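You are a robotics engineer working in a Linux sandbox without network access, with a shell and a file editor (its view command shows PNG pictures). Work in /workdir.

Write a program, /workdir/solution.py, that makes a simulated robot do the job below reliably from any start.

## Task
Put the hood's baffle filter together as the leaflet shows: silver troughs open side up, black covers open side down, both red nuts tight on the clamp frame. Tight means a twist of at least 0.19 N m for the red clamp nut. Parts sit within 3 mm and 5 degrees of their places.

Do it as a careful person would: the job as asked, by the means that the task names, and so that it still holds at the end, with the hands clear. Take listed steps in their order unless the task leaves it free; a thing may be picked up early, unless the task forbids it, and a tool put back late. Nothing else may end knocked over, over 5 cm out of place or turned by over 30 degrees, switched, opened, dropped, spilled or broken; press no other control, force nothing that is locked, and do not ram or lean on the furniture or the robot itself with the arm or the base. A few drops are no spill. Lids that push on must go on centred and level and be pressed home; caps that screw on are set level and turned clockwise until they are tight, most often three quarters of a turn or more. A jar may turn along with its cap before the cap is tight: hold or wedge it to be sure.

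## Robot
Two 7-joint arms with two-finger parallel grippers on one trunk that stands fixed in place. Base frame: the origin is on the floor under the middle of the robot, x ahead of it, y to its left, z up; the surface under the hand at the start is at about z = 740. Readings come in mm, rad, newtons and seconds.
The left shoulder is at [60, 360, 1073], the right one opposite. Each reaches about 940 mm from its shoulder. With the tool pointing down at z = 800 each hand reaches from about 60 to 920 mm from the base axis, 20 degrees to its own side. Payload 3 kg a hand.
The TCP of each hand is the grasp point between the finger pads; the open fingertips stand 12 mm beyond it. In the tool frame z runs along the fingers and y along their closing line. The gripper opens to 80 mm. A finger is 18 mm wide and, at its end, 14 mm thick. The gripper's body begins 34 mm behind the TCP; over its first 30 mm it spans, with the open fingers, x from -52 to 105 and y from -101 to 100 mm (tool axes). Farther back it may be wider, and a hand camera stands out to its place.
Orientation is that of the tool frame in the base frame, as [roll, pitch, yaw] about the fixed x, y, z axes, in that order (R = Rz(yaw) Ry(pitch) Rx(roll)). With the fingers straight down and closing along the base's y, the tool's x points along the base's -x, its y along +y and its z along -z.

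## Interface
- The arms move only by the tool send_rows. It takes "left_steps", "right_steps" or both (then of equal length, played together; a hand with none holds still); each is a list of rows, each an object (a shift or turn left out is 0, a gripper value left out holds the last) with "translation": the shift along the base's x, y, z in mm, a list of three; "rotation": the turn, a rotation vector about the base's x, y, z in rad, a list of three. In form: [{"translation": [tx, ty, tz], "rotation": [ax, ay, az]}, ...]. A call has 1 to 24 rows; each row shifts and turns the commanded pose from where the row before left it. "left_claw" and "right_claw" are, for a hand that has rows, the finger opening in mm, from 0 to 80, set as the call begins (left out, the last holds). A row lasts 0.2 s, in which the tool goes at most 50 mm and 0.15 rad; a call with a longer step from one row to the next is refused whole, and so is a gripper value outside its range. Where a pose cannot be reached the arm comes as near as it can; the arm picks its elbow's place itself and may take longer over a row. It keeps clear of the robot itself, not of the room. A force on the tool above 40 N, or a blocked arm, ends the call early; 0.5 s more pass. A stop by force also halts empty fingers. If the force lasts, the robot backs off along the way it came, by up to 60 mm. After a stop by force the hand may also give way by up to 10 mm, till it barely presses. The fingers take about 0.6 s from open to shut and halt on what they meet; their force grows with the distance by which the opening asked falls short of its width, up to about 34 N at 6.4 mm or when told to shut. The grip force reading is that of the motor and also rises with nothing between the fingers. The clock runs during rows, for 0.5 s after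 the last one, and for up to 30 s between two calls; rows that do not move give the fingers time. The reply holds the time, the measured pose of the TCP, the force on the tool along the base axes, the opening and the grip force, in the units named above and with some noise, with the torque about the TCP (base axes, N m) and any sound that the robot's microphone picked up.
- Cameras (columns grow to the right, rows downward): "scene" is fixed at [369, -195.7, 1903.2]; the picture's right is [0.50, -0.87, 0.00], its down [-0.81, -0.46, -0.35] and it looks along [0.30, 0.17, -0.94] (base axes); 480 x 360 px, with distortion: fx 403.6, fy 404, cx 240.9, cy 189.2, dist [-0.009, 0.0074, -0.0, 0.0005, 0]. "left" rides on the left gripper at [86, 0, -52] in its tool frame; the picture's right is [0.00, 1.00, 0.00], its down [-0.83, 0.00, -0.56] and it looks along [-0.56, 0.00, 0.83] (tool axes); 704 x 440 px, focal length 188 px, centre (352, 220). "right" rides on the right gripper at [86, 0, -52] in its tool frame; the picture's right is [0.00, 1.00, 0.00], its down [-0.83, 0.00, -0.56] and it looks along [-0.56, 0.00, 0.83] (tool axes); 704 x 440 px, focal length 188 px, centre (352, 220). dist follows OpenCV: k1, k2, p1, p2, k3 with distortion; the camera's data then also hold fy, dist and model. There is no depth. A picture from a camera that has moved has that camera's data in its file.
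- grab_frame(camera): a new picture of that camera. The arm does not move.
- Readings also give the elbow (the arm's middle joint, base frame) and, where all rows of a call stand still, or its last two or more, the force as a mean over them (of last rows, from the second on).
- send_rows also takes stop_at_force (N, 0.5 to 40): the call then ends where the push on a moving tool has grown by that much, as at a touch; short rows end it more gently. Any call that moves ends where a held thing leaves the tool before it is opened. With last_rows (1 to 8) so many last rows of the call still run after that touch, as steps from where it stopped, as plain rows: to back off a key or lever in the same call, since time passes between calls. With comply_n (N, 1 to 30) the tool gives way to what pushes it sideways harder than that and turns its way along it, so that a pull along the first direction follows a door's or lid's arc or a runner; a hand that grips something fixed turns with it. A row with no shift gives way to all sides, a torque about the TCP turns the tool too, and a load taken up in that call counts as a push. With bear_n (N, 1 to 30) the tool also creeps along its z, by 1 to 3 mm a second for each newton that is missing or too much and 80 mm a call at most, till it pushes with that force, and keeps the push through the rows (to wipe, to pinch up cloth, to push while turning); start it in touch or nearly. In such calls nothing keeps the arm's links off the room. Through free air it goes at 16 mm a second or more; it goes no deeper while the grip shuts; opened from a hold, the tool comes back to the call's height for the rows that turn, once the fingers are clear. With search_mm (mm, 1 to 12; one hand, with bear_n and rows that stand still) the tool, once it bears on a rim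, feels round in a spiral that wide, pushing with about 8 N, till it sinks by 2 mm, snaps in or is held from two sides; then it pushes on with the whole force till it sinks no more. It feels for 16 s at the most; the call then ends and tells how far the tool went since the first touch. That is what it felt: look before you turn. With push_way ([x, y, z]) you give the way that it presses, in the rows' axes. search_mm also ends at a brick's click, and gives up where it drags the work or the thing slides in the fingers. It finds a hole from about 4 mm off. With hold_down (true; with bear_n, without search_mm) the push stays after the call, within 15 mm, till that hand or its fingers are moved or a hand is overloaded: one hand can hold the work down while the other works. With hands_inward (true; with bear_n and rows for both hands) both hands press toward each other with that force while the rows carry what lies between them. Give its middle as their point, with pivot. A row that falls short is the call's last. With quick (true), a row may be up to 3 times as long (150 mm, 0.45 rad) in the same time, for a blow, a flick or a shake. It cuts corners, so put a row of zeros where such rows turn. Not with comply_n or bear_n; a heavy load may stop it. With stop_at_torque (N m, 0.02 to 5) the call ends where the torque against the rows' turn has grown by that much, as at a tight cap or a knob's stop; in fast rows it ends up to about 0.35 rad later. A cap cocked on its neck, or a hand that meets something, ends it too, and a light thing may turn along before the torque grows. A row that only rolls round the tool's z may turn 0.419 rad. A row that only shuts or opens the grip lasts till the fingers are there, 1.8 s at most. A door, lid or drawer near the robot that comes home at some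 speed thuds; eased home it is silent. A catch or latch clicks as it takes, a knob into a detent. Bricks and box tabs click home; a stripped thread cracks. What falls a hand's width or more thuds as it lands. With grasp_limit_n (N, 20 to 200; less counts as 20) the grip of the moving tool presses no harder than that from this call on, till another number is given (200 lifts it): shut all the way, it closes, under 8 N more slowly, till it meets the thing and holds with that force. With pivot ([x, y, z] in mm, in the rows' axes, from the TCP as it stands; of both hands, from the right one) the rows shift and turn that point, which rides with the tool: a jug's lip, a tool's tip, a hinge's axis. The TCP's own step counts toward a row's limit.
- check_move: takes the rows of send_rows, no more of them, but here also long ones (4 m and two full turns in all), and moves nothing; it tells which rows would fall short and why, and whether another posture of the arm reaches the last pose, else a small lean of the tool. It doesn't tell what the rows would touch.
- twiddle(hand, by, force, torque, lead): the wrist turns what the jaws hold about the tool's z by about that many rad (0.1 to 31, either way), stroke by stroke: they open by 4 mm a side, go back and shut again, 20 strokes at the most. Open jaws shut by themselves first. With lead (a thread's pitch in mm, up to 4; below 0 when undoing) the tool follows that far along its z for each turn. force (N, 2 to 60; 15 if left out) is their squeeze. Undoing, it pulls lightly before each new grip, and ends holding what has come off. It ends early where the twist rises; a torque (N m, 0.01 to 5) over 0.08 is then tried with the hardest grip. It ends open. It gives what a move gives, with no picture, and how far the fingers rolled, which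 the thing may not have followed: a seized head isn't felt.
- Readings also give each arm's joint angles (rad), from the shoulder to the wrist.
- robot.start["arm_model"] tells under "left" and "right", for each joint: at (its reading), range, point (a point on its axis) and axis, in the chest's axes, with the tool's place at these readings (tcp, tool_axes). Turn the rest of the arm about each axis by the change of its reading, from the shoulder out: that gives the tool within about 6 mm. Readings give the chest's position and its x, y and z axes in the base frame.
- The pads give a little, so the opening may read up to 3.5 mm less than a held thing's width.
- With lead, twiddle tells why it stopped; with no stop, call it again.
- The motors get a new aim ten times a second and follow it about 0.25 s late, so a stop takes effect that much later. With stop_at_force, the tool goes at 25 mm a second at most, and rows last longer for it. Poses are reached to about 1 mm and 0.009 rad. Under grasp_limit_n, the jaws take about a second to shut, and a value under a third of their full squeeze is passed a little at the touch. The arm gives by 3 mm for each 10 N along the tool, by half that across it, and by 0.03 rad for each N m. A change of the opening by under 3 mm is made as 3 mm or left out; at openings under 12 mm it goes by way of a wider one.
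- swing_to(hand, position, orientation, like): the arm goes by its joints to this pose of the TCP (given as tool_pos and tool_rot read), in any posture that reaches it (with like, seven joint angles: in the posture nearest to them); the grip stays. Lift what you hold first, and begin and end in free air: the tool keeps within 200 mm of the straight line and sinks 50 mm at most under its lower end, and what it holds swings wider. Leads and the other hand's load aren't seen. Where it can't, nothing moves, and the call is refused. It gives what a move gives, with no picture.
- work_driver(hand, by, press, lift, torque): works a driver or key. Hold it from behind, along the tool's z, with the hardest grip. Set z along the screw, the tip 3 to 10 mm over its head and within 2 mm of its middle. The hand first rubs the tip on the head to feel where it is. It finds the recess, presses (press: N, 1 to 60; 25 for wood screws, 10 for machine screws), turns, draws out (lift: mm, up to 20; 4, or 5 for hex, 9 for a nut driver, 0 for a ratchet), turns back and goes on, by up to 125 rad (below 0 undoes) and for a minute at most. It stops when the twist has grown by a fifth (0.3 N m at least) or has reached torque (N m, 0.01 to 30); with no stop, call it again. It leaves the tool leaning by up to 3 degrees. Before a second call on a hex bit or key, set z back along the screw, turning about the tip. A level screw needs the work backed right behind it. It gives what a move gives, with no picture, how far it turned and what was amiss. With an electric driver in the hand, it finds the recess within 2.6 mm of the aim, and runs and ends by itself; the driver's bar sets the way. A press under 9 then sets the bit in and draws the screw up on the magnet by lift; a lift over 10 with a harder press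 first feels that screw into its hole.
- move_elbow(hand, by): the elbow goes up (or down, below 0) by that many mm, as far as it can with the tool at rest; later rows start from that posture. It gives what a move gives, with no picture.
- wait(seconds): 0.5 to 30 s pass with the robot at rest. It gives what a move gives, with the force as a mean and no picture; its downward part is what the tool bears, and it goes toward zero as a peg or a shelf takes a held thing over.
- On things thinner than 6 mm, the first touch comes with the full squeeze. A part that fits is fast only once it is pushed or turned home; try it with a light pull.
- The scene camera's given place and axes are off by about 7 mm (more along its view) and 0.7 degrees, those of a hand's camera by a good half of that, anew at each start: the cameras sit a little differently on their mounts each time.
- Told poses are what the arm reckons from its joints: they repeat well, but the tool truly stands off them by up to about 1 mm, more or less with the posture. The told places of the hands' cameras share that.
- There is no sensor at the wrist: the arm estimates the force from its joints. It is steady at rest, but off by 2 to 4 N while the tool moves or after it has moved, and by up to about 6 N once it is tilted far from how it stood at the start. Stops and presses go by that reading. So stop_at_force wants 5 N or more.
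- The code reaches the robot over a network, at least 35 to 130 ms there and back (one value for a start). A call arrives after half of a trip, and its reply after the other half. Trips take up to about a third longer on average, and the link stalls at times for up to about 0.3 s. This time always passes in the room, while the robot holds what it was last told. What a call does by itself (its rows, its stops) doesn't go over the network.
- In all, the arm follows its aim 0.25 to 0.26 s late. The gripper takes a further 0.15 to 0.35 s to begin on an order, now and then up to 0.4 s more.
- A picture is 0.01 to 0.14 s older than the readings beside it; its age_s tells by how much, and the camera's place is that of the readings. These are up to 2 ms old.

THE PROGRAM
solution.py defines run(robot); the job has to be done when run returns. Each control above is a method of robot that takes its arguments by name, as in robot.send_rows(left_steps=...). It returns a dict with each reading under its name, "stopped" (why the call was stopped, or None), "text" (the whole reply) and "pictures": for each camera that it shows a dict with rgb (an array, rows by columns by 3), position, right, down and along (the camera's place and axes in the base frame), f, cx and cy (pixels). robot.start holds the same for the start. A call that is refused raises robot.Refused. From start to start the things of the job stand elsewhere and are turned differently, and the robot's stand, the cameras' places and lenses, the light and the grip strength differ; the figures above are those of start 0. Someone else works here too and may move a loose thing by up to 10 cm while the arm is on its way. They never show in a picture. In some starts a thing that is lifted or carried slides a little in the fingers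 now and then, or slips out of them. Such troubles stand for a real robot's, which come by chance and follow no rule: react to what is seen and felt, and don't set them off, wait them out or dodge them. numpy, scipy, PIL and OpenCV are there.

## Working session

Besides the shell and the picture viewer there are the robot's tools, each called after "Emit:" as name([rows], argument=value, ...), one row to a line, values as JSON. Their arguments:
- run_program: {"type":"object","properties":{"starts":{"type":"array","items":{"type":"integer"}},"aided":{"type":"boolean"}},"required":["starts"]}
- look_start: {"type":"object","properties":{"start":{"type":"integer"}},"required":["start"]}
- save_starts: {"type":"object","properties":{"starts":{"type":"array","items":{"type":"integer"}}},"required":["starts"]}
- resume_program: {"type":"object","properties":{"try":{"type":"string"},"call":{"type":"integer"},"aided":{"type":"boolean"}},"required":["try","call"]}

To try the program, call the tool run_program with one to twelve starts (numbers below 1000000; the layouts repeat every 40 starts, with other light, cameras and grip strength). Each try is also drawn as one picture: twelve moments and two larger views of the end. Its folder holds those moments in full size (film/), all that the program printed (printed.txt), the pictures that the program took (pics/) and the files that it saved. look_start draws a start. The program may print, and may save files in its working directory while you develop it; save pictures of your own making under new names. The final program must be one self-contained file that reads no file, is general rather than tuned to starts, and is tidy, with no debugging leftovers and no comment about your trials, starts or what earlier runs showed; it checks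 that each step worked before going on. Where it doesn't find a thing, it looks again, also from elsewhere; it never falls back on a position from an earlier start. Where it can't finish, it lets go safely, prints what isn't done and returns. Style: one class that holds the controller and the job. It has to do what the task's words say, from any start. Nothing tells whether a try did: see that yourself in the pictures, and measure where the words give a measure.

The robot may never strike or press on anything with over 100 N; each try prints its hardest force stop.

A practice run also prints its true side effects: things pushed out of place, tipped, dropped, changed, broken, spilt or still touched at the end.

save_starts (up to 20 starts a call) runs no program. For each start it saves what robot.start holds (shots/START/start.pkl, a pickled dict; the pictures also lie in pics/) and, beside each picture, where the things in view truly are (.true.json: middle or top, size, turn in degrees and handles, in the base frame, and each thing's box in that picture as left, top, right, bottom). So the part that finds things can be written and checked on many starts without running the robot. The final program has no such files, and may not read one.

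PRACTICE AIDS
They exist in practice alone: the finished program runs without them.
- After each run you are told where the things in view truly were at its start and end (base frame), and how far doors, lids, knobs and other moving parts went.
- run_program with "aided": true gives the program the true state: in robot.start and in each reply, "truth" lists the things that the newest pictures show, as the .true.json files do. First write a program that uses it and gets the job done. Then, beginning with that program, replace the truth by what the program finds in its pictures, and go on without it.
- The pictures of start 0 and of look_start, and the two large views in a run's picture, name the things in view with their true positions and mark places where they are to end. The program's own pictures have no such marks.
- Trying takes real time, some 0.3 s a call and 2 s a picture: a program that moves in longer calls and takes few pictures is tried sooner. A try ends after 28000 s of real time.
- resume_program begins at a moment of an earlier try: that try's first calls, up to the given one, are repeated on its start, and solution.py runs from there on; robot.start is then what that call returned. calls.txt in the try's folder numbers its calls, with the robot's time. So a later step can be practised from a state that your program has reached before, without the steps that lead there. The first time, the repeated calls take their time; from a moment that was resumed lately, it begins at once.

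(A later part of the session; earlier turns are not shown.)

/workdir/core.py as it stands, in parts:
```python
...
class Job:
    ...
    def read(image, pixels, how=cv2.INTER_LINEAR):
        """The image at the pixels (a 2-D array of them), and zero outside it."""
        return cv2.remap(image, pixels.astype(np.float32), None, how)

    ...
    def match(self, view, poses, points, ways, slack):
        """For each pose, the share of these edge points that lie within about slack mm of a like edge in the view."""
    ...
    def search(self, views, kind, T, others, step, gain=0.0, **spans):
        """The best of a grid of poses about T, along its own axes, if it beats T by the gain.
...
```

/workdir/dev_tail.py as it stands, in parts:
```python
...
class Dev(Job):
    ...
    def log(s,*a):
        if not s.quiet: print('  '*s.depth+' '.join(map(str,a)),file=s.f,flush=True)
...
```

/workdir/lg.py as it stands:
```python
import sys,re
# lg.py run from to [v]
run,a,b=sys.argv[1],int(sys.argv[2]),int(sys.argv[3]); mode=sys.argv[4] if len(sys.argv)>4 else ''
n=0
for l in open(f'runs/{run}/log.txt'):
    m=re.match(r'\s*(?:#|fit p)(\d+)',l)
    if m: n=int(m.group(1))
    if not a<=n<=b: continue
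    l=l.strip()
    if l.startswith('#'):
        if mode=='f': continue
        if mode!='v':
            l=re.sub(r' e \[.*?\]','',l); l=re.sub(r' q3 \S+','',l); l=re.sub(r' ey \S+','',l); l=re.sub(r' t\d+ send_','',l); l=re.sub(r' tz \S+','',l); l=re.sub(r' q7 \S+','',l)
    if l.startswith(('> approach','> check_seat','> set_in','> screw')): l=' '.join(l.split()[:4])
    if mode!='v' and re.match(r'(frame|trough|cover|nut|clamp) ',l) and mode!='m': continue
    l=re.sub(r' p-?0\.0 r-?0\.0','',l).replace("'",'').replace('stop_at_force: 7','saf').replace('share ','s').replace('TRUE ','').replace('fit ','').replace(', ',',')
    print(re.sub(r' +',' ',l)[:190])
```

Emit:
run_program(starts=[0,2,3,10,15,19,22,23,24,25,27,28], aided=true)

```text
start 0: the program ran to its end; ended at 770 s after 481 calls; force stops 0; side effects: none; picture: runs/026_start0/film.png
truly, at the start (base frame, mm): filter frame middle [686.0, 39.0, 760.0], turned 84.0 degrees; silver trough middle [508.0, 270.0, 747.0], turned 36.0 degrees; silver trough middle [485.0, 55.0, 747.0], turned 36.0 degrees; silver trough middle [660.0, 270.0, 747.0], turned 22.0 degrees; silver trough middle [790.0, 275.0, 747.0], turned 1.0 degrees; black cover middle [753.0, 438.0, 747.0], turned -87.0 degrees; black cover middle [777.0, 518.0, 747.0], turned 78.0 degrees; black cover middle [438.0, -274.0, 747.0], turned 150.0 degrees; clamp frame middle [734.0, -244.0, 756.0], turned -90.0 degrees; red clamp nut middle [541.0, -271.0, 747.0], turned -146.0 degrees; red clamp nut middle [715.0, -474.0, 747.0], turned 133.0 degrees
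truly, at the end (base frame, mm): filter frame middle [687.0, 33.0, 760.0], turned 86.0 degrees; silver trough middle [686.0, 6.0, 751.0], turned 86.0 degrees; silver trough middle [693.0, 113.0, 751.0], turned 86.0 degrees; silver trough middle [690.0, 60.0, 751.0], turned 86.0 degrees; silver trough middle [681.0, -48.0, 751.0], turned 86.0 degrees; black cover middle [691.0, 87.0, 758.0], turned -94.0 degrees; black cover middle [688.0, 33.0, 758.0], turned 86.0 degrees; black cover middle [684.0, -21.0, 758.0], turned -94.0 degrees; clamp frame middle [687.0, 33.0, 781.0], turned -94.0 degrees; red clamp nut middle [695.0, 144.0, 776.0], turned -169.0 degrees; red clamp nut middle [679.0, -77.0, 776.0], turned 112.0 degrees
The baffle filter is together and both nuts are tight.
t769 calls 481 elbow 453 drag#237 down#323

start 2: the program ran to its end; ended at 758 s after 473 calls; force stops 0; side effects: none; picture: runs/026_start2/film.png
truly, at the start (base frame, mm): filter frame middle [549.0, 77.0, 760.0], turned 6.0 degrees; silver trough middle [549.0, 368.0, 747.0], turned -153.0 degrees; silver trough middle [779.0, 349.0, 747.0], turned 19.0 degrees; silver trough middle [756.0, 98.0, 747.0], turned 5.0 degrees; silver trough middle [899.0, 344.0, 747.0], turned 0.0 degrees; black cover middle [717.0, 624.0, 747.0], turned 68.0 degrees; black cover middle [704.0, 496.0, 747.0], turned -93.0 degrees; black cover middle [500.0, -120.0, 747.0], turned -78.0 degrees; clamp frame middle [784.0, -194.0, 756.0], turned -90.0 degrees; red clamp nut middle [640.0, -446.0, 747.0], turned -84.0 degrees; red clamp nut middle [730.0, -410.0, 747.0], turned -66.0 degrees
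truly, at the end (base frame, mm): filter frame middle [554.0, 68.0, 760.0], turned 4.0 degrees; silver trough middle [581.0, 70.0, 751.0], turned -176.0 degrees; silver trough middle [527.0, 67.0, 751.0], turned 4.0 degrees; silver trough middle [635.0, 74.0, 751.0], turned 4.0 degrees; silver trough middle [474.0, 63.0, 751.0], turned -176.0 degrees; black cover middle [554.0, 68.0, 758.0], turned 4.0 degrees; black cover middle [500.0, 65.0, 758.0], turned -176.0 degrees; black cover middle [608.0, 72.0, 758.0], turned -176.0 degrees; clamp frame middle [555.0, 68.0, 781.0], turned -177.0 degrees; red clamp nut middle [443.0, 61.0, 776.0], turned -69.0 degrees; red clamp nut middle [664.0, 76.0, 776.0], turned -76.0 degrees
The baffle filter is together and both nuts are tight.
t758 calls 473 elbow 470 drag#128 drag#238

start 3: the program ran to its end; ended at 741 s after 473 calls; force stops 0; side effects: none; picture: runs/026_start3/film.png
truly, at the start (base frame, mm): filter frame middle [754.0, 149.0, 760.0], turned -169.0 degrees; silver trough middle [488.0, 293.0, 747.0], turned -85.0 degrees; silver trough middle [498.0, 74.0, 747.0], turned 33.0 degrees; silver trough middle [741.0, 372.0, 747.0], turned -38.0 degrees; silver trough middle [935.0, 470.0, 747.0], turned -72.0 degrees; black cover middle [469.0, 491.0, 747.0], turned 85.0 degrees; black cover middle [687.0, 573.0, 747.0], turned -78.0 degrees; black cover middle [510.0, -204.0, 747.0], turned -84.0 degrees; clamp frame middle [768.0, -129.0, 756.0], turned -90.0 degrees; red clamp nut middle [497.0, -115.0, 747.0], turned 126.0 degrees; red clamp nut middle [608.0, -317.0, 747.0], turned -114.0 degrees
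truly, at the end (base frame, mm): filter frame middle [694.0, 149.0, 760.0], turned -172.0 degrees; silver trough middle [775.0, 160.0, 751.0], turned -172.0 degrees; silver trough middle [721.0, 153.0, 751.0], turned 8.0 degrees; silver trough middle [668.0, 145.0, 751.0], turned -172.0 degrees; silver trough middle [614.0, 138.0, 751.0], turned -172.0 degrees; black cover middle [640.0, 142.0, 758.0], turned 8.0 degrees; black cover middle [748.0, 157.0, 758.0], turned -172.0 degrees; black cover middle [694.0, 150.0, 758.0], turned -172.0 degrees; clamp frame middle [695.0, 150.0, 781.0], turned 8.0 degrees; red clamp nut middle [804.0, 164.0, 776.0], turned 110.0 degrees; red clamp nut middle [584.0, 134.0, 776.0], turned -103.0 degrees
The baffle filter is together and both nuts are tight.
t741 calls 473 elbow 429 shift#39 no_approach#107 no_pick#107 no_approach#169 no_pick#169 drag#169 no_approach#180 no_pick#180 down#303

start 10: the program ran to its end; ended at 902 s after 605 calls; force stops 0; side effects: none; picture: runs/026_start10/film.png
truly, at the start (base frame, mm): filter frame middle [630.0, 25.0, 760.0], turned 0.0 degrees; silver trough middle [469.0, 263.0, 747.0], turned 103.0 degrees; silver trough middle [608.0, 232.0, 747.0], turned 2.0 degrees; silver trough middle [714.0, 225.0, 747.0], turned -2.0 degrees; silver trough middle [782.0, 310.0, 747.0], turned 178.0 degrees; black cover middle [620.0, 362.0, 747.0], turned -98.0 degrees; black cover middle [718.0, 463.0, 747.0], turned 105.0 degrees; black cover middle [541.0, -410.0, 747.0], turned 4.0 degrees; clamp frame middle [790.0, -406.0, 756.0], turned -97.0 degrees; red clamp nut middle [636.0, -205.0, 747.0], turned 132.0 degrees; red clamp nut middle [734.0, -223.0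, 747.0], turned 137.0 degrees
truly, at the end (base frame, mm): filter frame middle [632.0, 23.0, 760.0], turned -1.0 degrees; silver trough middle [713.0, 21.0, 751.0], turned -1.0 degrees; silver trough middle [659.0, 22.0, 751.0], turned -1.0 degrees; silver trough middle [605.0, 23.0, 751.0], turned -1.0 degrees; silver trough middle [551.0, 24.0, 751.0], turned -1.0 degrees; black cover middle [686.0, 22.0, 758.0], turned 179.0 degrees; black cover middle [633.0, 22.0, 758.0], turned -1.0 degrees; black cover middle [578.0, 24.0, 758.0], turned 179.0 degrees; clamp frame middle [632.0, 23.0, 781.0], turned -1.0 degrees; red clamp nut middle [743.0, 21.0, 776.0], turned 116.0 degrees; red clamp nut middle [521.0, 24.0, 776.0], turned 134.0 degrees
The baffle filter is together and both nuts are tight.
t902 calls 605 elbow 394 RECOVER#256 down#257 down#416 no_approach#525 no_pick#525

start 15: the program ran to its end; ended at 1187 s after 799 calls; force stops 0; side effects: none; picture: runs/026_start15/film.png
truly, at the start (base frame, mm): filter frame middle [760.0, 170.0, 760.0], turned 3.0 degrees; silver trough middle [504.0, 215.0, 747.0], turned 37.0 degrees; silver trough middle [693.0, 402.0, 747.0], turned 7.0 degrees; silver trough middle [779.0, 384.0, 747.0], turned 2.0 degrees; silver trough middle [846.0, 371.0, 747.0], turned -1.0 degrees; black cover middle [837.0, 506.0, 747.0], turned -89.0 degrees; black cover middle [762.0, 642.0, 747.0], turned -56.0 degrees; black cover middle [516.0, -258.0, 747.0], turned -127.0 degrees; clamp frame middle [755.0, -137.0, 756.0], turned -96.0 degrees; red clamp nut middle [776.0, 28.0, 747.0], turned 104.0 degrees; red clamp nut middle [820.0, -402.0, 747.0], turned -26.0 degrees
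truly, at the end (base frame, mm): filter frame middle [683.0, 150.0, 760.0], turned 1.0 degrees; silver trough middle [765.0, 152.0, 751.0], turned 1.0 degrees; silver trough middle [656.0, 150.0, 751.0], turned -179.0 degrees; silver trough middle [711.0, 151.0, 751.0], turned 1.0 degrees; silver trough middle [602.0, 149.0, 751.0], turned 1.0 degrees; black cover middle [629.0, 150.0, 758.0], turned -179.0 degrees; black cover middle [684.0, 150.0, 758.0], turned -179.0 degrees; black cover middle [738.0, 152.0, 758.0], turned -179.0 degrees; clamp frame middle [684.0, 150.0, 781.0], turned 1.0 degrees; red clamp nut middle [794.0, 153.0, 776.0], turned 87.0 degrees; red clamp nut middle [573.0, 148.0, 776.0], turned -14.0 degrees
The baffle filter is together and both nuts are tight.
t1186 calls 799 elbow 473 shift#40 shift#93 down#189 left_the#190 RECOVER#190 UNSEATED#204 left_the#242 RECOVER#243 down#244 RECOVER#245 UNSEATED#258 no_approach#317 no_pick#317 left_the#370 RECOVER#370 UNSEATED#382 drag#426 down#479 down#524 UNSEATED#760

start 19: the program ran to its end; ended at 1092 s after 718 calls; force stops 1, the hardest at 40 N; side effects: none; picture: runs/026_start19/film.png
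truly, at the start (base frame, mm): filter frame middle [655.0, 39.0, 760.0], turned -85.0 degrees; silver trough middle [548.0, 329.0, 747.0], turned -92.0 degrees; silver trough middle [443.0, 78.0, 747.0], turned -1.0 degrees; silver trough middle [708.0, 273.0, 747.0], turned 16.0 degrees; silver trough middle [817.0, 149.0, 747.0], turned 180.0 degrees; black cover middle [761.0, 410.0, 747.0], turned 96.0 degrees; black cover middle [561.0, 452.0, 747.0], turned -142.0 degrees; black cover middle [716.0, -469.0, 747.0], turned 74.0 degrees; clamp frame middle [622.0, -272.0, 756.0], turned -93.0 degrees; red clamp nut middle [491.0, -35.0, 747.0], turned 159.0 degrees; red clamp nut middle [344.0, -205.0, 747.0], turned -128.0 degrees
truly, at the end (base frame, mm): filter frame middle [654.0, 59.0, 760.0], turned -93.0 degrees; silver trough middle [653.0, 31.0, 751.0], turned -93.0 degrees; silver trough middle [650.0, -23.0, 751.0], turned -93.0 degrees; silver trough middle [656.0, 85.0, 751.0], turned 87.0 degrees; silver trough middle [658.0, 139.0, 751.0], turned -93.0 degrees; black cover middle [652.0, 4.0, 758.0], turned 87.0 degrees; black cover middle [657.0, 112.0, 758.0], turned -93.0 degrees; black cover middle [654.0, 58.0, 758.0], turned 87.0 degrees; clamp frame middle [654.0, 58.0, 781.0], turned -93.0 degrees; red clamp nut middle [648.0, -52.0, 776.0], turned 99.0 degrees; red clamp nut middle [638.0, 145.0, 762.0], turned 161.0 degrees
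Stopped: cannot get at the next nut
Not done: nut
t1092 calls 718 elbow 412 drag#127 UNSEATED#442 no_pick#451 no_pick#458 no_pick#465 no_pick#474 no_pick#483 no_pick#491 no_pick#498 no_pick#506 no_pick#514 no_pick#522 no_pick#530 no_pick#539 limit_at_40#546 no_pick#547 no_pick#555 UNSEATED#611 UNSEATED#637 no_approach#637 no_pick#637 UNSEATED#664 no_approach#664 no_pick#664

start 22: the program ran to its end; ended at 1087 s after 720 calls; force stops 0; side effects: none; picture: runs/026_start22/film.png
truly, at the start (base frame, mm): filter frame middle [580.0, 138.0, 760.0], turned 21.0 degrees; silver trough middle [486.0, 354.0, 747.0], turned -79.0 degrees; silver trough middle [695.0, 380.0, 747.0], turned 0.0 degrees; silver trough middle [786.0, 378.0, 747.0], turned -2.0 degrees; silver trough middle [887.0, 329.0, 747.0], turned -18.0 degrees; black cover middle [687.0, 501.0, 747.0], turned -91.0 degrees; black cover middle [748.0, 652.0, 747.0], turned -92.0 degrees; black cover middle [626.0, -119.0, 747.0], turned 1.0 degrees; clamp frame middle [775.0, -182.0, 756.0], turned -91.0 degrees; red clamp nut middle [560.0, -39.0, 747.0], turned -3.0 degrees; red clamp nut middle [489.0, -307.0, 747.0], turned 120.0 degrees
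truly, at the end (base frame, mm): filter frame middle [568.0, 145.0, 760.0], turned 21.0 degrees; silver trough middle [594.0, 154.0, 751.0], turned -159.0 degrees; silver trough middle [644.0, 174.0, 751.0], turned 21.0 degrees; silver trough middle [543.0, 135.0, 751.0], turned -159.0 degrees; silver trough middle [493.0, 116.0, 751.0], turned -159.0 degrees; black cover middle [517.0, 125.0, 758.0], turned -159.0 degrees; black cover middle [568.0, 145.0, 758.0], turned -159.0 degrees; black cover middle [618.0, 164.0, 758.0], turned 21.0 degrees; clamp frame middle [568.0, 145.0, 781.0], turned -159.0 degrees; red clamp nut middle [672.0, 184.0, 776.0], turned -21.0 degrees; red clamp nut middle [464.0, 105.0, 776.0], turned 132.0 degrees
The baffle filter is together and both nuts are tight.
t1087 calls 720 elbow 483 no_pick#45 no_approach#132 no_pick#132 drag#162 RECOVER#197 down#198 drag#237 RECOVER#292 down#293 no_approach#335 no_pick#335 no_approach#395 no_pick#395 drag#462

start 23: the program ran to its end; ended at 946 s after 628 calls; force stops 0; side effects: none; picture: runs/026_start23/film.png
truly, at the start (base frame, mm): filter frame middle [735.0, -58.0, 760.0], turned -168.0 degrees; silver trough middle [530.0, 93.0, 747.0], turned -175.0 degrees; silver trough middle [659.0, 168.0, 747.0], turned 24.0 degrees; silver trough middle [770.0, 177.0, 747.0], turned 9.0 degrees; silver trough middle [901.0, 295.0, 747.0], turned 13.0 degrees; black cover middle [718.0, 302.0, 747.0], turned -91.0 degrees; black cover middle [706.0, 412.0, 747.0], turned -122.0 degrees; black cover middle [608.0, -311.0, 747.0], turned -176.0 degrees; clamp frame middle [784.0, -344.0, 756.0], turned -90.0 degrees; red clamp nut middle [607.0, -517.0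, 747.0], turned 10.0 degrees; red clamp nut middle [502.0, -280.0, 747.0], turned 168.0 degrees; baffle filter leaflet middle [1006.0, -82.0, 873.0], turned -90.0 degrees
truly, at the end (base frame, mm): filter frame middle [604.0, -103.0, 760.0], turned -168.0 degrees; silver trough middle [684.0, -87.0, 751.0], turned -169.0 degrees; silver trough middle [631.0, -98.0, 751.0], turned 11.0 degrees; silver trough middle [577.0, -108.0, 751.0], turned 11.0 degrees; silver trough middle [525.0, -120.0, 751.0], turned 12.0 degrees; black cover middle [657.0, -92.0, 758.0], turned -169.0 degrees; black cover middle [604.0, -103.0, 758.0], turned -168.0 degrees; black cover middle [551.0, -113.0, 758.0], turned 11.0 degrees; clamp frame middle [604.0, -102.0, 781.0], turned 12.0 degrees; red clamp nut middle [495.0, -125.0, 776.0], turned 24.0 degrees; red clamp nut middle [712.0, -81.0, 776.0], turned 161.0 degrees
The baffle filter is together and both nuts are tight.
t946 calls 628 elbow 409 shift#43 drag#175 left_the#195 RECOVER#195 UNSEATED#206 no_pick#206 down#219 left_the#220 RECOVER#220 UNSEATED#232 left_the#240 RECOVER#240 UNSEATED#253 no_pick#253 down#373

start 24: the program ran to its end; ended at 935 s after 603 calls; force stops 0; side effects: none; picture: runs/026_start24/film.png
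truly, at the start (base frame, mm): filter frame middle [686.0, 2.0, 760.0], turned -92.0 degrees; silver trough middle [403.0, 82.0, 747.0], turned -98.0 degrees; silver trough middle [629.0, 225.0, 747.0], turned 10.0 degrees; silver trough middle [737.0, 224.0, 747.0], turned -9.0 degrees; silver trough middle [917.0, 199.0, 747.0], turned 120.0 degrees; black cover middle [595.0, 348.0, 747.0], turned -91.0 degrees; black cover middle [735.0, 471.0, 747.0], turned 74.0 degrees; black cover middle [419.0, -139.0, 747.0], turned -79.0 degrees; clamp frame middle [730.0, -279.0, 756.0], turned -86.0 degrees; red clamp nut middle [644.0, -572.0, 747.0], turned -120.0 degrees; red clamp nut middle [411.0, -211.0, 747.0], turned 47.0 degrees; baffle filter leaflet middle [957.0, -85.0, 873.0], turned -91.0 degrees
truly, at the end (base frame, mm): filter frame middle [687.0, -4.0, 760.0], turned -90.0 degrees; silver trough middle [687.0, 22.0, 751.0], turned -90.0 degrees; silver trough middle [687.0, -32.0, 751.0], turned 90.0 degrees; silver trough middle [687.0, 76.0, 751.0], turned -90.0 degrees; silver trough middle [687.0, -86.0, 751.0], turned 90.0 degrees; black cover middle [687.0, 49.0, 758.0], turned -90.0 degrees; black cover middle [687.0, -5.0, 758.0], turned 90.0 degrees; black cover middle [687.0, -59.0, 758.0], turned -90.0 degrees; clamp frame middle [687.0, -5.0, 781.0], turned 90.0 degrees; red clamp nut middle [687.0, -115.0, 776.0], turned -117.0 degrees; red clamp nut middle [687.0, 107.0, 776.0], turned 50.0 degrees
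The baffle filter is together and both nuts are tight.
t935 calls 603 elbow 400 left_the#52 RECOVER#52 UNSEATED#66 drag#163 no_approach#174 no_pick#174 drag#263 RECOVER#322 down#323

start 25: the program ran to its end; ended at 793 s after 534 calls; force stops 0; side effects: none; picture: runs/026_start25/film.png
truly, at the start (base frame, mm): filter frame middle [631.0, -11.0, 760.0], turned 7.0 degrees; silver trough middle [561.0, 174.0, 747.0], turned -95.0 degrees; silver trough middle [689.0, 489.0, 747.0], turned -39.0 degrees; silver trough middle [704.0, 208.0, 747.0], turned -1.0 degrees; silver trough middle [784.0, 207.0, 747.0], turned -15.0 degrees; black cover middle [809.0, 355.0, 747.0], turned 79.0 degrees; black cover middle [508.0, 366.0, 747.0], turned -74.0 degrees; black cover middle [415.0, -402.0, 747.0], turned 144.0 degrees; clamp frame middle [734.0, -294.0, 756.0], turned -90.0 degrees; red clamp nut middle [609.0, -510.0, 747.0], turned -122.0 degrees; red clamp nut middle [577.0, -334.0, 747.0], turned -158.0 degrees; baffle filter leaflet middle [948.0, -19.0, 873.0], turned -90.0 degrees
truly, at the end (base frame, mm): filter frame middle [633.0, -9.0, 760.0], turned 7.0 degrees; silver trough middle [714.0, 2.0, 751.0], turned -172.0 degrees; silver trough middle [607.0, -13.0, 751.0], turned -172.0 degrees; silver trough middle [660.0, -5.0, 751.0], turned 8.0 degrees; silver trough middle [553.0, -19.0, 751.0], turned -172.0 degrees; black cover middle [687.0, -1.0, 758.0], turned 8.0 degrees; black cover middle [580.0, -16.0, 758.0], turned -172.0 degrees; black cover middle [634.0, -9.0, 758.0], turned -172.0 degrees; clamp frame middle [634.0, -9.0, 781.0], turned -172.0 degrees; red clamp nut middle [523.0, -23.0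, 776.0], turned -104.0 degrees; red clamp nut middle [743.0, 6.0, 776.0], turned -179.0 degrees
The baffle filter is together and both nuts are tight.
t792 calls 534 elbow 392 drag#143 no_approach#230 no_pick#230

start 27: the program ran to its end; ended at 304 s after 191 calls; force stops 0; side effects: none; picture: runs/026_start27/film.png
truly, at the start (base frame, mm): filter frame middle [662.0, 84.0, 760.0], turned -96.0 degrees; silver trough middle [427.0, 390.0, 747.0], turned -169.0 degrees; silver trough middle [654.0, 319.0, 747.0], turned -2.0 degrees; silver trough middle [722.0, 321.0, 747.0], turned 1.0 degrees; silver trough middle [793.0, 312.0, 747.0], turned 4.0 degrees; black cover middle [719.0, 438.0, 747.0], turned -89.0 degrees; black cover middle [769.0, 530.0, 747.0], turned 103.0 degrees; black cover middle [496.0, -212.0, 747.0], turned 94.0 degrees; clamp frame middle [732.0, -187.0, 756.0], turned -88.0 degrees; red clamp nut middle [499.0, -51.0, 747.0], turned 99.0 degrees; red clamp nut middle [557.0, -312.0, 747.0], turned 64.0 degrees
truly, at the end (base frame, mm): filter frame middle [662.0, 84.0, 760.0], turned -96.0 degrees; silver trough middle [660.0, 57.0, 751.0], turned 83.0 degrees; silver trough middle [671.0, 164.0, 751.0], turned -96.0 degrees; silver trough middle [665.0, 110.0, 751.0], turned 84.0 degrees; silver trough middle [440.0, 41.0, 747.0], turned 83.0 degrees; black cover middle [719.0, 438.0, 747.0], turned -89.0 degrees; black cover middle [769.0, 530.0, 747.0], turned 103.0 degrees; black cover middle [496.0, -212.0, 747.0], turned 94.0 degrees; clamp frame middle [732.0, -187.0, 756.0], turned -88.0 degrees; red clamp nut middle [499.0, -51.0, 747.0], turned 99.0 degrees; red clamp nut middle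 [557.0, -312.0, 747.0], turned 64.0 degrees
Stopped: cannot find the next trough
Not done: trough, cover, cover, cover, clamp, nut, nut
t304 calls 191 elbow 390 RECOVER#140 down#141

start 28: the program ran to its end; ended at 703 s after 452 calls; force stops 0; side effects: none; picture: runs/026_start28/film.png
truly, at the start (base frame, mm): filter frame middle [513.0, 31.0, 760.0], turned 7.0 degrees; silver trough middle [628.0, 274.0, 747.0], turned 3.0 degrees; silver trough middle [530.0, 271.0, 747.0], turned 31.0 degrees; silver trough middle [768.0, 42.0, 747.0], turned -153.0 degrees; silver trough middle [752.0, 259.0, 747.0], turned 11.0 degrees; black cover middle [764.0, 394.0, 747.0], turned -91.0 degrees; black cover middle [508.0, 469.0, 747.0], turned 2.0 degrees; black cover middle [499.0, -255.0, 747.0], turned -99.0 degrees; clamp frame middle [724.0, -234.0, 756.0], turned -83.0 degrees; red clamp nut middle [560.0, -333.0, 747.0], turned -12.0 degrees; red clamp nut middle [534.0, -153.0, 747.0], turned -30.0 degrees
truly, at the end (base frame, mm): filter frame middle [516.0, 24.0, 760.0], turned 6.0 degrees; silver trough middle [489.0, 22.0, 751.0], turned 7.0 degrees; silver trough middle [543.0, 27.0, 751.0], turned 6.0 degrees; silver trough middle [597.0, 33.0, 751.0], turned -174.0 degrees; silver trough middle [435.0, 15.0, 751.0], turned 6.0 degrees; black cover middle [462.0, 19.0, 758.0], turned -173.0 degrees; black cover middle [516.0, 24.0, 758.0], turned -173.0 degrees; black cover middle [570.0, 30.0, 758.0], turned -173.0 degrees; clamp frame middle [516.0, 24.0, 781.0], turned -174.0 degrees; red clamp nut middle [405.0, 12.0, 776.0], turned -6.0 degrees; red clamp nut middle [626.0, 37.0, 776.0], turned -75.0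 degrees
The baffle filter is together and both nuts are tight.
t703 calls 452 elbow 404
```

```bash
cd /workdir && python lg.py 026_start27 125 191 m | grep -v "^#" | cut -c1-140 | grep -v "^p[0-9]* frame" | head -60; ls runs/026_start27/map*; python lg.py 026_start19 385 452 | cut -c1-150
```

```text
TOUCH trough -0.3 d[-0.6 -0.4 0. ] yaw 0.3 tilt 0
> pick left trough grip(25.0 -19.2 19.5|y180.0) at(793.0 316.0 740.0|y93.0)
> approach left trough
p129 trough (792.6 311.5 740.0|y93.8) s0.99 d[-0.4 -0.5 -0. ] yaw -0.2 tilt 0
p131 trough (792.5 311.2 740.0|y93.8) s0.95 d[-0.5 -0.8 0. ] yaw -0.2 tilt 0
p136 held trough (793.1 310.9 791.8|y93.6 p-0.1 r-0.0) s0.60 ch 0.9 d[ 0.1 -0.1 -0.2] yaw -0.4 tilt 0
> set_in left trough
p140 held trough (620.4 7.1 790.1|y173.1 p-4.1 r0.1) s0.69 ch 7.0 d[-1.1 0.1 2.1] yaw 0.1 tilt 5
> recover
> set_down
> survey
mat [676,49,220,1075] leaflet (952.0 184.0 740.0|y8.0)
frame None (661.0 82.0 740.0|y-96.6)
trough 2 (657.9 55.2 744.0|y-6.6)
trough 0 (670.3 162.5 744.0|y-6.6)
trough 1 (664.1 108.8 744.0|y173.4)
cover None (772.0 529.0 740.0|y12.0)
cover None (718.0 439.0 740.0|y3.0)
> press_home 2
TOUCH trough -0.4 d[-2.1 -1.8 0. ] yaw 0.4 tilt 0
> press_home 0
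TOUCH trough -0.4 d[-0.7 -1.5 0. ] yaw -0.6 tilt 0
> press_home 1
TOUCH trough -0.2 d[-0.9 -1.2 0. ] yaw -0.6 tilt 0
> survey
mat [676,49,220,1075] leaflet (952.0 184.0 740.0|y8.0)
frame None (661.0 82.0 740.0|y-96.6)
trough 2 (657.9 55.2 744.0|y-6.6)
trough 0 (670.3 162.5 744.0|y-6.6)
trough 1 (664.1 108.8 744.0|y173.4)
cover None (772.0 529.0 740.0|y12.0)
cover None (718.0 439.0 740.0|y3.0)
runs/026_start27/map0012.png
runs/026_start27/map0039.png
runs/026_start27/map0158.png
runs/026_start27/map0191.png
#385 r3 (668.5 -91.3 786.0|y-154.3 p0.2 r-0.1) o 37.2 F [1.6,1.4,0.5]
#386 r1 (668.2 -90.6 785.8|y-154.2 p0.2 r-0.2) o 25.2 F [2.0,5.8,-0.4] {right_claw: 0}
> tighten right
#387 r24 (668.0 -91.6 785.0|y41.3 p-0.1 r0.2) o 24.8 F [0.0,1.9,1.0] {stop_at_torque: 0.2}
>> stopped in row 16 (right hand): the torque grew by the amount asked; the commanded pose is now the measured one
#388 r6 (667.8 -91.4 785.0|y7.5 p0.2 r0.2) o 24.8 F [1.1,2.8,-0.9]
#389 r1 (667.9 -91.7 785.0|y7.5 p0.2 r0.2) o 36.8 F [1.4,1.6,-1.0] {right_claw: 37}
#390 r1 (667.9 -91.7 785.0|y7.5 p0.2 r0.2) o 36.8 F [1.4,1.7,-0.9] {right_claw: 37}
p391 nut (668.6 -90.6 768.1|y95.4) s0.92 d[ 0.6 1.4 -0.4] yaw -11.6 tilt 0
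#392 r9 (668.1 -91.4 785.2|y-154.5 p0.1 r-0.3) o 36.8 F [1.1,1.2,-0.4]
#393 r1 (668.1 -91.6 785.0|y-154.5 p0.1 r-0.2) o 24.8 F [0.1,2.2,-0.6] {right_claw: 0}
> tighten right
#394 r24 (667.9 -91.4 784.7|y178.5 p0.0 r-0.4) o 24.8 F [3.8,0.1,0.3] {stop_at_torque: 0.2}
>> stopped in row 4 (right hand): the torque grew by the amount asked; the commanded pose is now the measured one
#395 r6 (668.1 -90.9 784.6|y144.3 p-0.3 r-0.3) o 25.2 F [3.9,2.2,0.7]
#396 r1 (668.2 -91.3 784.4|y143.7 p-0.3 r-0.3) o 37.2 F [2.0,0.8,0.4] {right_claw: 37}
p397 nut (667.5 -92.2 768.7|y95.4) s0.85 d[-0.5 -0.2 0.2] yaw -10.6 tilt 0
#398 r1 (668.2 -91.2 784.5|y143.7 p-0.3 r-0.3) o 37.2 F [2.0,0.8,0.5] {right_claw: 37}
#399 r8 (667.6 -91.2 859.9|y143.7 p-0.3 r-0.3) o 37.2 F [2.0,-0.6,-0.5]
> pick right nut grip(0.0 0.0 14.5|y22.5) at(343.0 -206.0 740.0|y0.0)
> approach right nut
#400 t600 swing r0 (668.6 -91.4 860.7|y143.7 p-0.4 r-0.4) o 37.2 F [2.6,0.5,1.2]
#401 r18 (341.2 -205.9 853.4|y22.7 p0.2 r0.1) o 37.2 F [1.3,1.6,-0.1] {right_claw: 37}
p402 nut (343.7 -204.9 740.0|y0.0) s0.70 d[-0.3 0.1 0.5] yaw -52.0 tilt 0
#403 r4 (342.5 -205.0 789.9|y22.7 p0.2 r0.1) o 37.2 F [0.6,-0.9,-0.3]
p404 nut (343.8 -204.5 740.0|y0.0) s0.67 d[-0.2 0.5 0.5] yaw -52.0 tilt 0
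#405 r4 (343.7 -204.2 774.2|y22.5 p-0.1 r0.1) o 37.2 F [1.0,1.6,-0.8]
#406 r5 (344.0 -204.2 754.3|y22.5 p0.0 r0.1) o 37.2 F [1.3,1.2,-2.4] {saf}
#407 r1 (343.9 -204.2 754.4|y22.5 p0.0 r0.1) o 25.2 F [1.2,1.2,-2.5] {right_claw: 0}
#408 r7 (344.0 -204.7 823.2|y22.5 p0.0 r0.2) o 25.2 F [0.2,0.2,-1.2]
p409 held nut (345.5 -203.0 807.2|y0.0 p0.0 r0.1) s0.92 ch 2.3 d[ 2.5 1.9 -1.3] yaw -52.0 tilt 0
> set_in right nut
#410 r20 (624.7 125.7 824.7|y50.4 p0.1 r0.1) o 25.2 F [0.7,1.6,-0.7]
p411 held nut (625.9 128.5 808.6|y27.9 p0.1 r-0.0) s0.83 ch 0.9 d[ 1.9 3.5 -0.9] yaw -52.1 tilt 0
p411 clamp (657.4 39.5 766.5|y95.5) s0.43 d[-1.6 21.5 1.2] yaw 0.5 tilt 0
#412 r4 (644.1 148.0 824.3|y50.4 p0.1 r0.1) o 25.2 F [-0.2,0.9,-0.7]
#413 r4 (644.6 148.7 799.0|y50.4 p0.1 r0.1) o 25.2 F [1.6,2.0,0.0]
#414 r3 (645.1 146.4 801.0|y50.5 p0.0 r0.1) o 25.2 F [1.3,-0.1,1.1]
#415 r3 (645.9 147.1 800.8|y50.8 p0.0 r0.1) o 25.2 F [1.0,1.3,-0.6]
#416 r3 (645.1 147.5 800.7|y50.5 p0.1 r0.1) o 25.2 F [0.3,-0.5,-1.6]
#417 r3 (645.8 147.6 801.1|y50.5 p0.1 r0.2) o 25.2 F [1.8,1.1,-1.2]
#418 r3 (646.2 147.6 801.0|y50.6 p-0.1 r0.1) o 25.2 F [0.1,0.5,0.4]
#419 r3 (645.7 146.3 801.1|y50.5 p-0.1 r0.1) o 25.2 F [1.5,0.1,-1.3]
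#420 r3 (645.7 146.8 801.3|y50.5 p0.3 r0.3) o 25.2 F [1.4,-0.7,-1.0]
p421 held nut (646.3 149.4 785.2|y28.0 p0.4 r0.1) s0.81 ch 0.5 d[ 1.3 2.4 -1.3] yaw -52.0 tilt 0
p421 clamp (657.0 38.8 764.9|y95.2 p0.0 r-0.1) s0.47 d[-2. 20.8 -0.4] yaw 0.2 tilt 0
#422 r3 (646.1 147.0 801.3|y50.0 p-0.3 r0.1) o 25.2 F [0.2,0.6,1.4]
p423 held nut (646.7 149.2 785.7|y27.5 p-0.3 r0.1) s0.82 ch 0.4 d[ 0.7 2.1 -0.8] yaw -51.5 tilt 0
p423 clamp (657.1 38.9 764.9|y95.3) s0.42 d[-1.9 20.9 -0.3] yaw 0.3 tilt 0
> start_nut 9
#424 r3 (646.3 147.1 791.3|y50.0 p-0.3 r0.2) o 25.2 F [1.6,0.9,0.5] {saf}
#425 r5 (646.1 147.0 781.7|y50.0 p-0.3 r0.1) o 25.2 F [-0.1,1.6,0.2] {bear_n: 5}
#426 r6 (648.1 145.2 781.8|y-70.3 p0.1 r0.2) o 24.8 F [0.1,-5.4,8.9] {bear_n: 5}
> drive right
#427 r1 (648.3 144.9 781.9|y-70.3 p0.2 r0.1) o 36.8 F [-0.4,0.0,0.1] {right_claw: 37}
p428 nut (645.8 147.9 775.8|y95.3) s0.27 d[ 5.8 -42.1 26.3] yaw 28.3 tilt 173
#429 r1 (648.3 144.9 781.9|y-70.3 p0.1 r0.1) o 36.8 F [-0.7,0.2,0.2] {right_claw: 37}
#430 r8 (645.7 147.6 855.4|y-70.3 p0.1 r0.1) o 36.8 F [1.5,-0.4,0.8]
> locate right
#431 t642 swing r0 (646.5 147.3 855.5|y-70.3 p0.2 r0.1) o 36.8 F [0.5,0.8,-0.2]
#432 r6 (642.8 141.1 860.2|y-45.1 p0.1 r-0.2) o 80.0 F [1.4,2.2,1.1] {right_claw: 80}
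#434 r8 (642.7 141.0 860.4|y-5.3 p-0.1 r-0.2) o 80.0 F [0.0,0.2,1.2] {right_claw: 80}
#436 r8 (642.8 141.1 860.6|y40.8 p-0.2 r-0.1) o 80.0 F [1.6,1.4,-0.1] {right_claw: 80}
#438 t650 swing r0 (642.7 141.1 860.8|y40.8 p-0.1 r-0.1) o 80.0 F [0.3,0.1,-0.1]
#439 r8 (643.0 141.2 860.4|y86.5 p-0.2 r-0.1) o 80.0 F [1.2,0.5,0.6] {right_claw: 80}
#441 r8 (642.9 141.0 859.8|y126.5 p-0.1 r-0.1) o 80.0 F [1.2,2.6,-1.2] {right_claw: 80}
p442 clamp (649.0 39.8 764.9|y96.8 p-0.0 r-0.2) s0.28 d[18. 2.8 -0.3] yaw -0.2 tilt 0
FALLEN p442 nut True (638.4 212.6 735.5|y84.7 p-8.1 r-2.5) d[-0. 1.6 -4.1] yaw 16.7 tilt 180
< UNSEATED
> pick left nut grip(0.0 0.0 14.5|y-67.5 p0.0 r-3.3) at(638.4 212.6 735.5|y84.7 p-8.1 r-2.5)
> approach left nut
#443 t661 swing r0 (642.9 141.1 859.8|y126.5 p-0.1 r-0.1) o 80.0 F [1.0,0.0,-0.3]
#444 r18 (539.5 -451.1 1230.3|y0.0 p0.1 r0.1) o 80.0 F [0.6,1.7,0.1]
#445 l12 (637.2 210.1 847.6|y16.6 p-5.1 r3.1) o 36.8 F [0.4,0.1,0.1] {left_claw: 37}
p446 nut (638.0 211.1 734.5|y84.7 p-7.7 r-3.9) s0.76 d[-0.6 0.1 -5.1] yaw 16.7 tilt 180
#447 l4 (636.2 208.9 782.7|y16.7 p-6.1 r2.2) o 36.8 F [1.5,-1.3,0.9]
p448 nut (639.0 211.3 734.4|y84.7 p-7.5 r-3.2) s0.66 d[ 0.5 0.4 -5.2] yaw 16.7 tilt 180
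#449 l3 (638.0 209.5 769.0|y16.7 p-6.2 r2.2) o 36.8 F [-1.0,0.0,-0.1]
#450 l6 (638.0 209.1 754.6|y16.7 p-6.1 r2.1) o 36.8 F [-0.9,-0.9,2.1] {saf}
>> stopped in row 6 (left hand): the force on the tool changed by as much as was asked; the commanded pose now lies on the rows line,as far along as t
#451 l10 (638.0 209.6 859.1|y16.7 p-6.1 r2.2) o 36.8 F [-1.2,-1.3,0.9]
< pick FAILED
> pick left nut grip(0.0 0.0 14.5|y-90.0 p0.0 r-3.7) at(639.0 211.3 734.4|y84.7 p-7.5 r-3.2)
> approach left nut
#452 l6 (638.2 209.9 848.7|y-5.6 p-3.2 r3.8) o 36.8 F [-0.9,-0.8,2.3] {left_claw: 37}
```

```bash
cd /workdir && cat > tw.py <<'E'
import re,glob,sys
for f in sorted(glob.glob('runs/%s/log.txt'%sys.argv[1])):
    L=open(f).read().split('\n'); out=[]
    for i,l in enumerate(L):
        if 'the torque grew' in l:
            r=[x for x in L[i-1:i+4] if re.match(r'\s*#',x)][:3]
            t=[float(re.search(r'tz (\S+)',x).group(1)) for x in r]
            if len(r)==3 and '_claw' in r[2] and '_claw' not in r[1]: out.append('%s:%.2f/%.2f'%(r[0].split()[0],t[0]-t[2],t[1]-t[2]))
            else: out.append('-')
    print(f[5:-8],' '.join(out))
E
python tw.py '02[56]*'; grep -n "tight\|twist\|turn" runs/026_start19/*.txt | grep -v "^runs/026_start19/log" | head -5; ls runs/026_start19 | grep -v "^p0\|^state\|^map"
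```

```text
025_start14 - - #517:0.15/0.32 #600:-0.05/0.35
025_start16 #582:0.17/-0.01 #600:0.02/0.02 #607:-0.16/0.25 #681:0.07/0.23
025_start18 #498:0.02/0.21 #505:-0.04/0.17 #512:-0.07/0.12 #520:0.12/0.26 - #610:0.13/0.34
025_start21 #494:-0.05/-0.02 #501:0.03/-0.03 #508:-0.05/0.22 #515:0.07/0.33 #580:-0.21/0.19 #588:0.18/0.19 #595:0.22/0.38
025_start4 
025_start6 
026_start0 #386:-0.16/0.26 - #464:0.13/0.22 #473:0.03/0.30
026_start10 #483:-0.15/0.10 #491:-0.02/0.08 #500:0.18/0.32 #591:0.16/0.04 #598:0.00/0.27
026_start15 #597:0.02/-0.02 #605:0.19/0.19 #613:-0.11/0.23 #690:-0.05/0.16 #698:0.19/0.10 #706:0.16/0.18 #713:0.03/0.19 #720:0.00/0.14 #727:0.13/0.20 #735:0.13/0.14 #742:0.22/0.07 #769:-0.18/0.15 #777:0.09/0.22 #784:-0.05/0.15 #793:0.15/0.29
026_start19 #364:0.09/0.02 #387:-0.20/0.06 #394:0.24/0.25
026_start2 #384:-0.08/0.29 #465:0.12/0.27
026_start22 #629:-0.09/0.33 #705:0.05/-0.02 #714:0.03/0.31
026_start23 #521:0.09/-0.01 #530:-0.04/0.36 #621:-0.03/0.31
026_start24 #501:-0.06/0.20 #508:0.14/0.13 #516:-0.12/0.25 #596:0.01/0.40
026_start25 #381:-0.12/0.19 #390:-0.28/0.14 #398:0.05/0.20 #405:-0.02/0.31 #477:-0.04/-0.01 #485:-0.01/-0.03 #494:0.08/0.21 #503:0.11/0.16 #511:-0.31/0.06 #518:0.01/-0.02 #527:-0.11/0.25
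026_start27 
026_start28 #350:-0.01/0.22 #357:0.02/0.15 #364:-0.20/0.16 #372:-0.12/0.45 #446:-0.11/0.46
026_start3 #402:-0.18/0.27 #467:0.07/0.33
calls.txt
film
film.png
log.txt
meta.pkl
pics
printed.txt
solution.py
```

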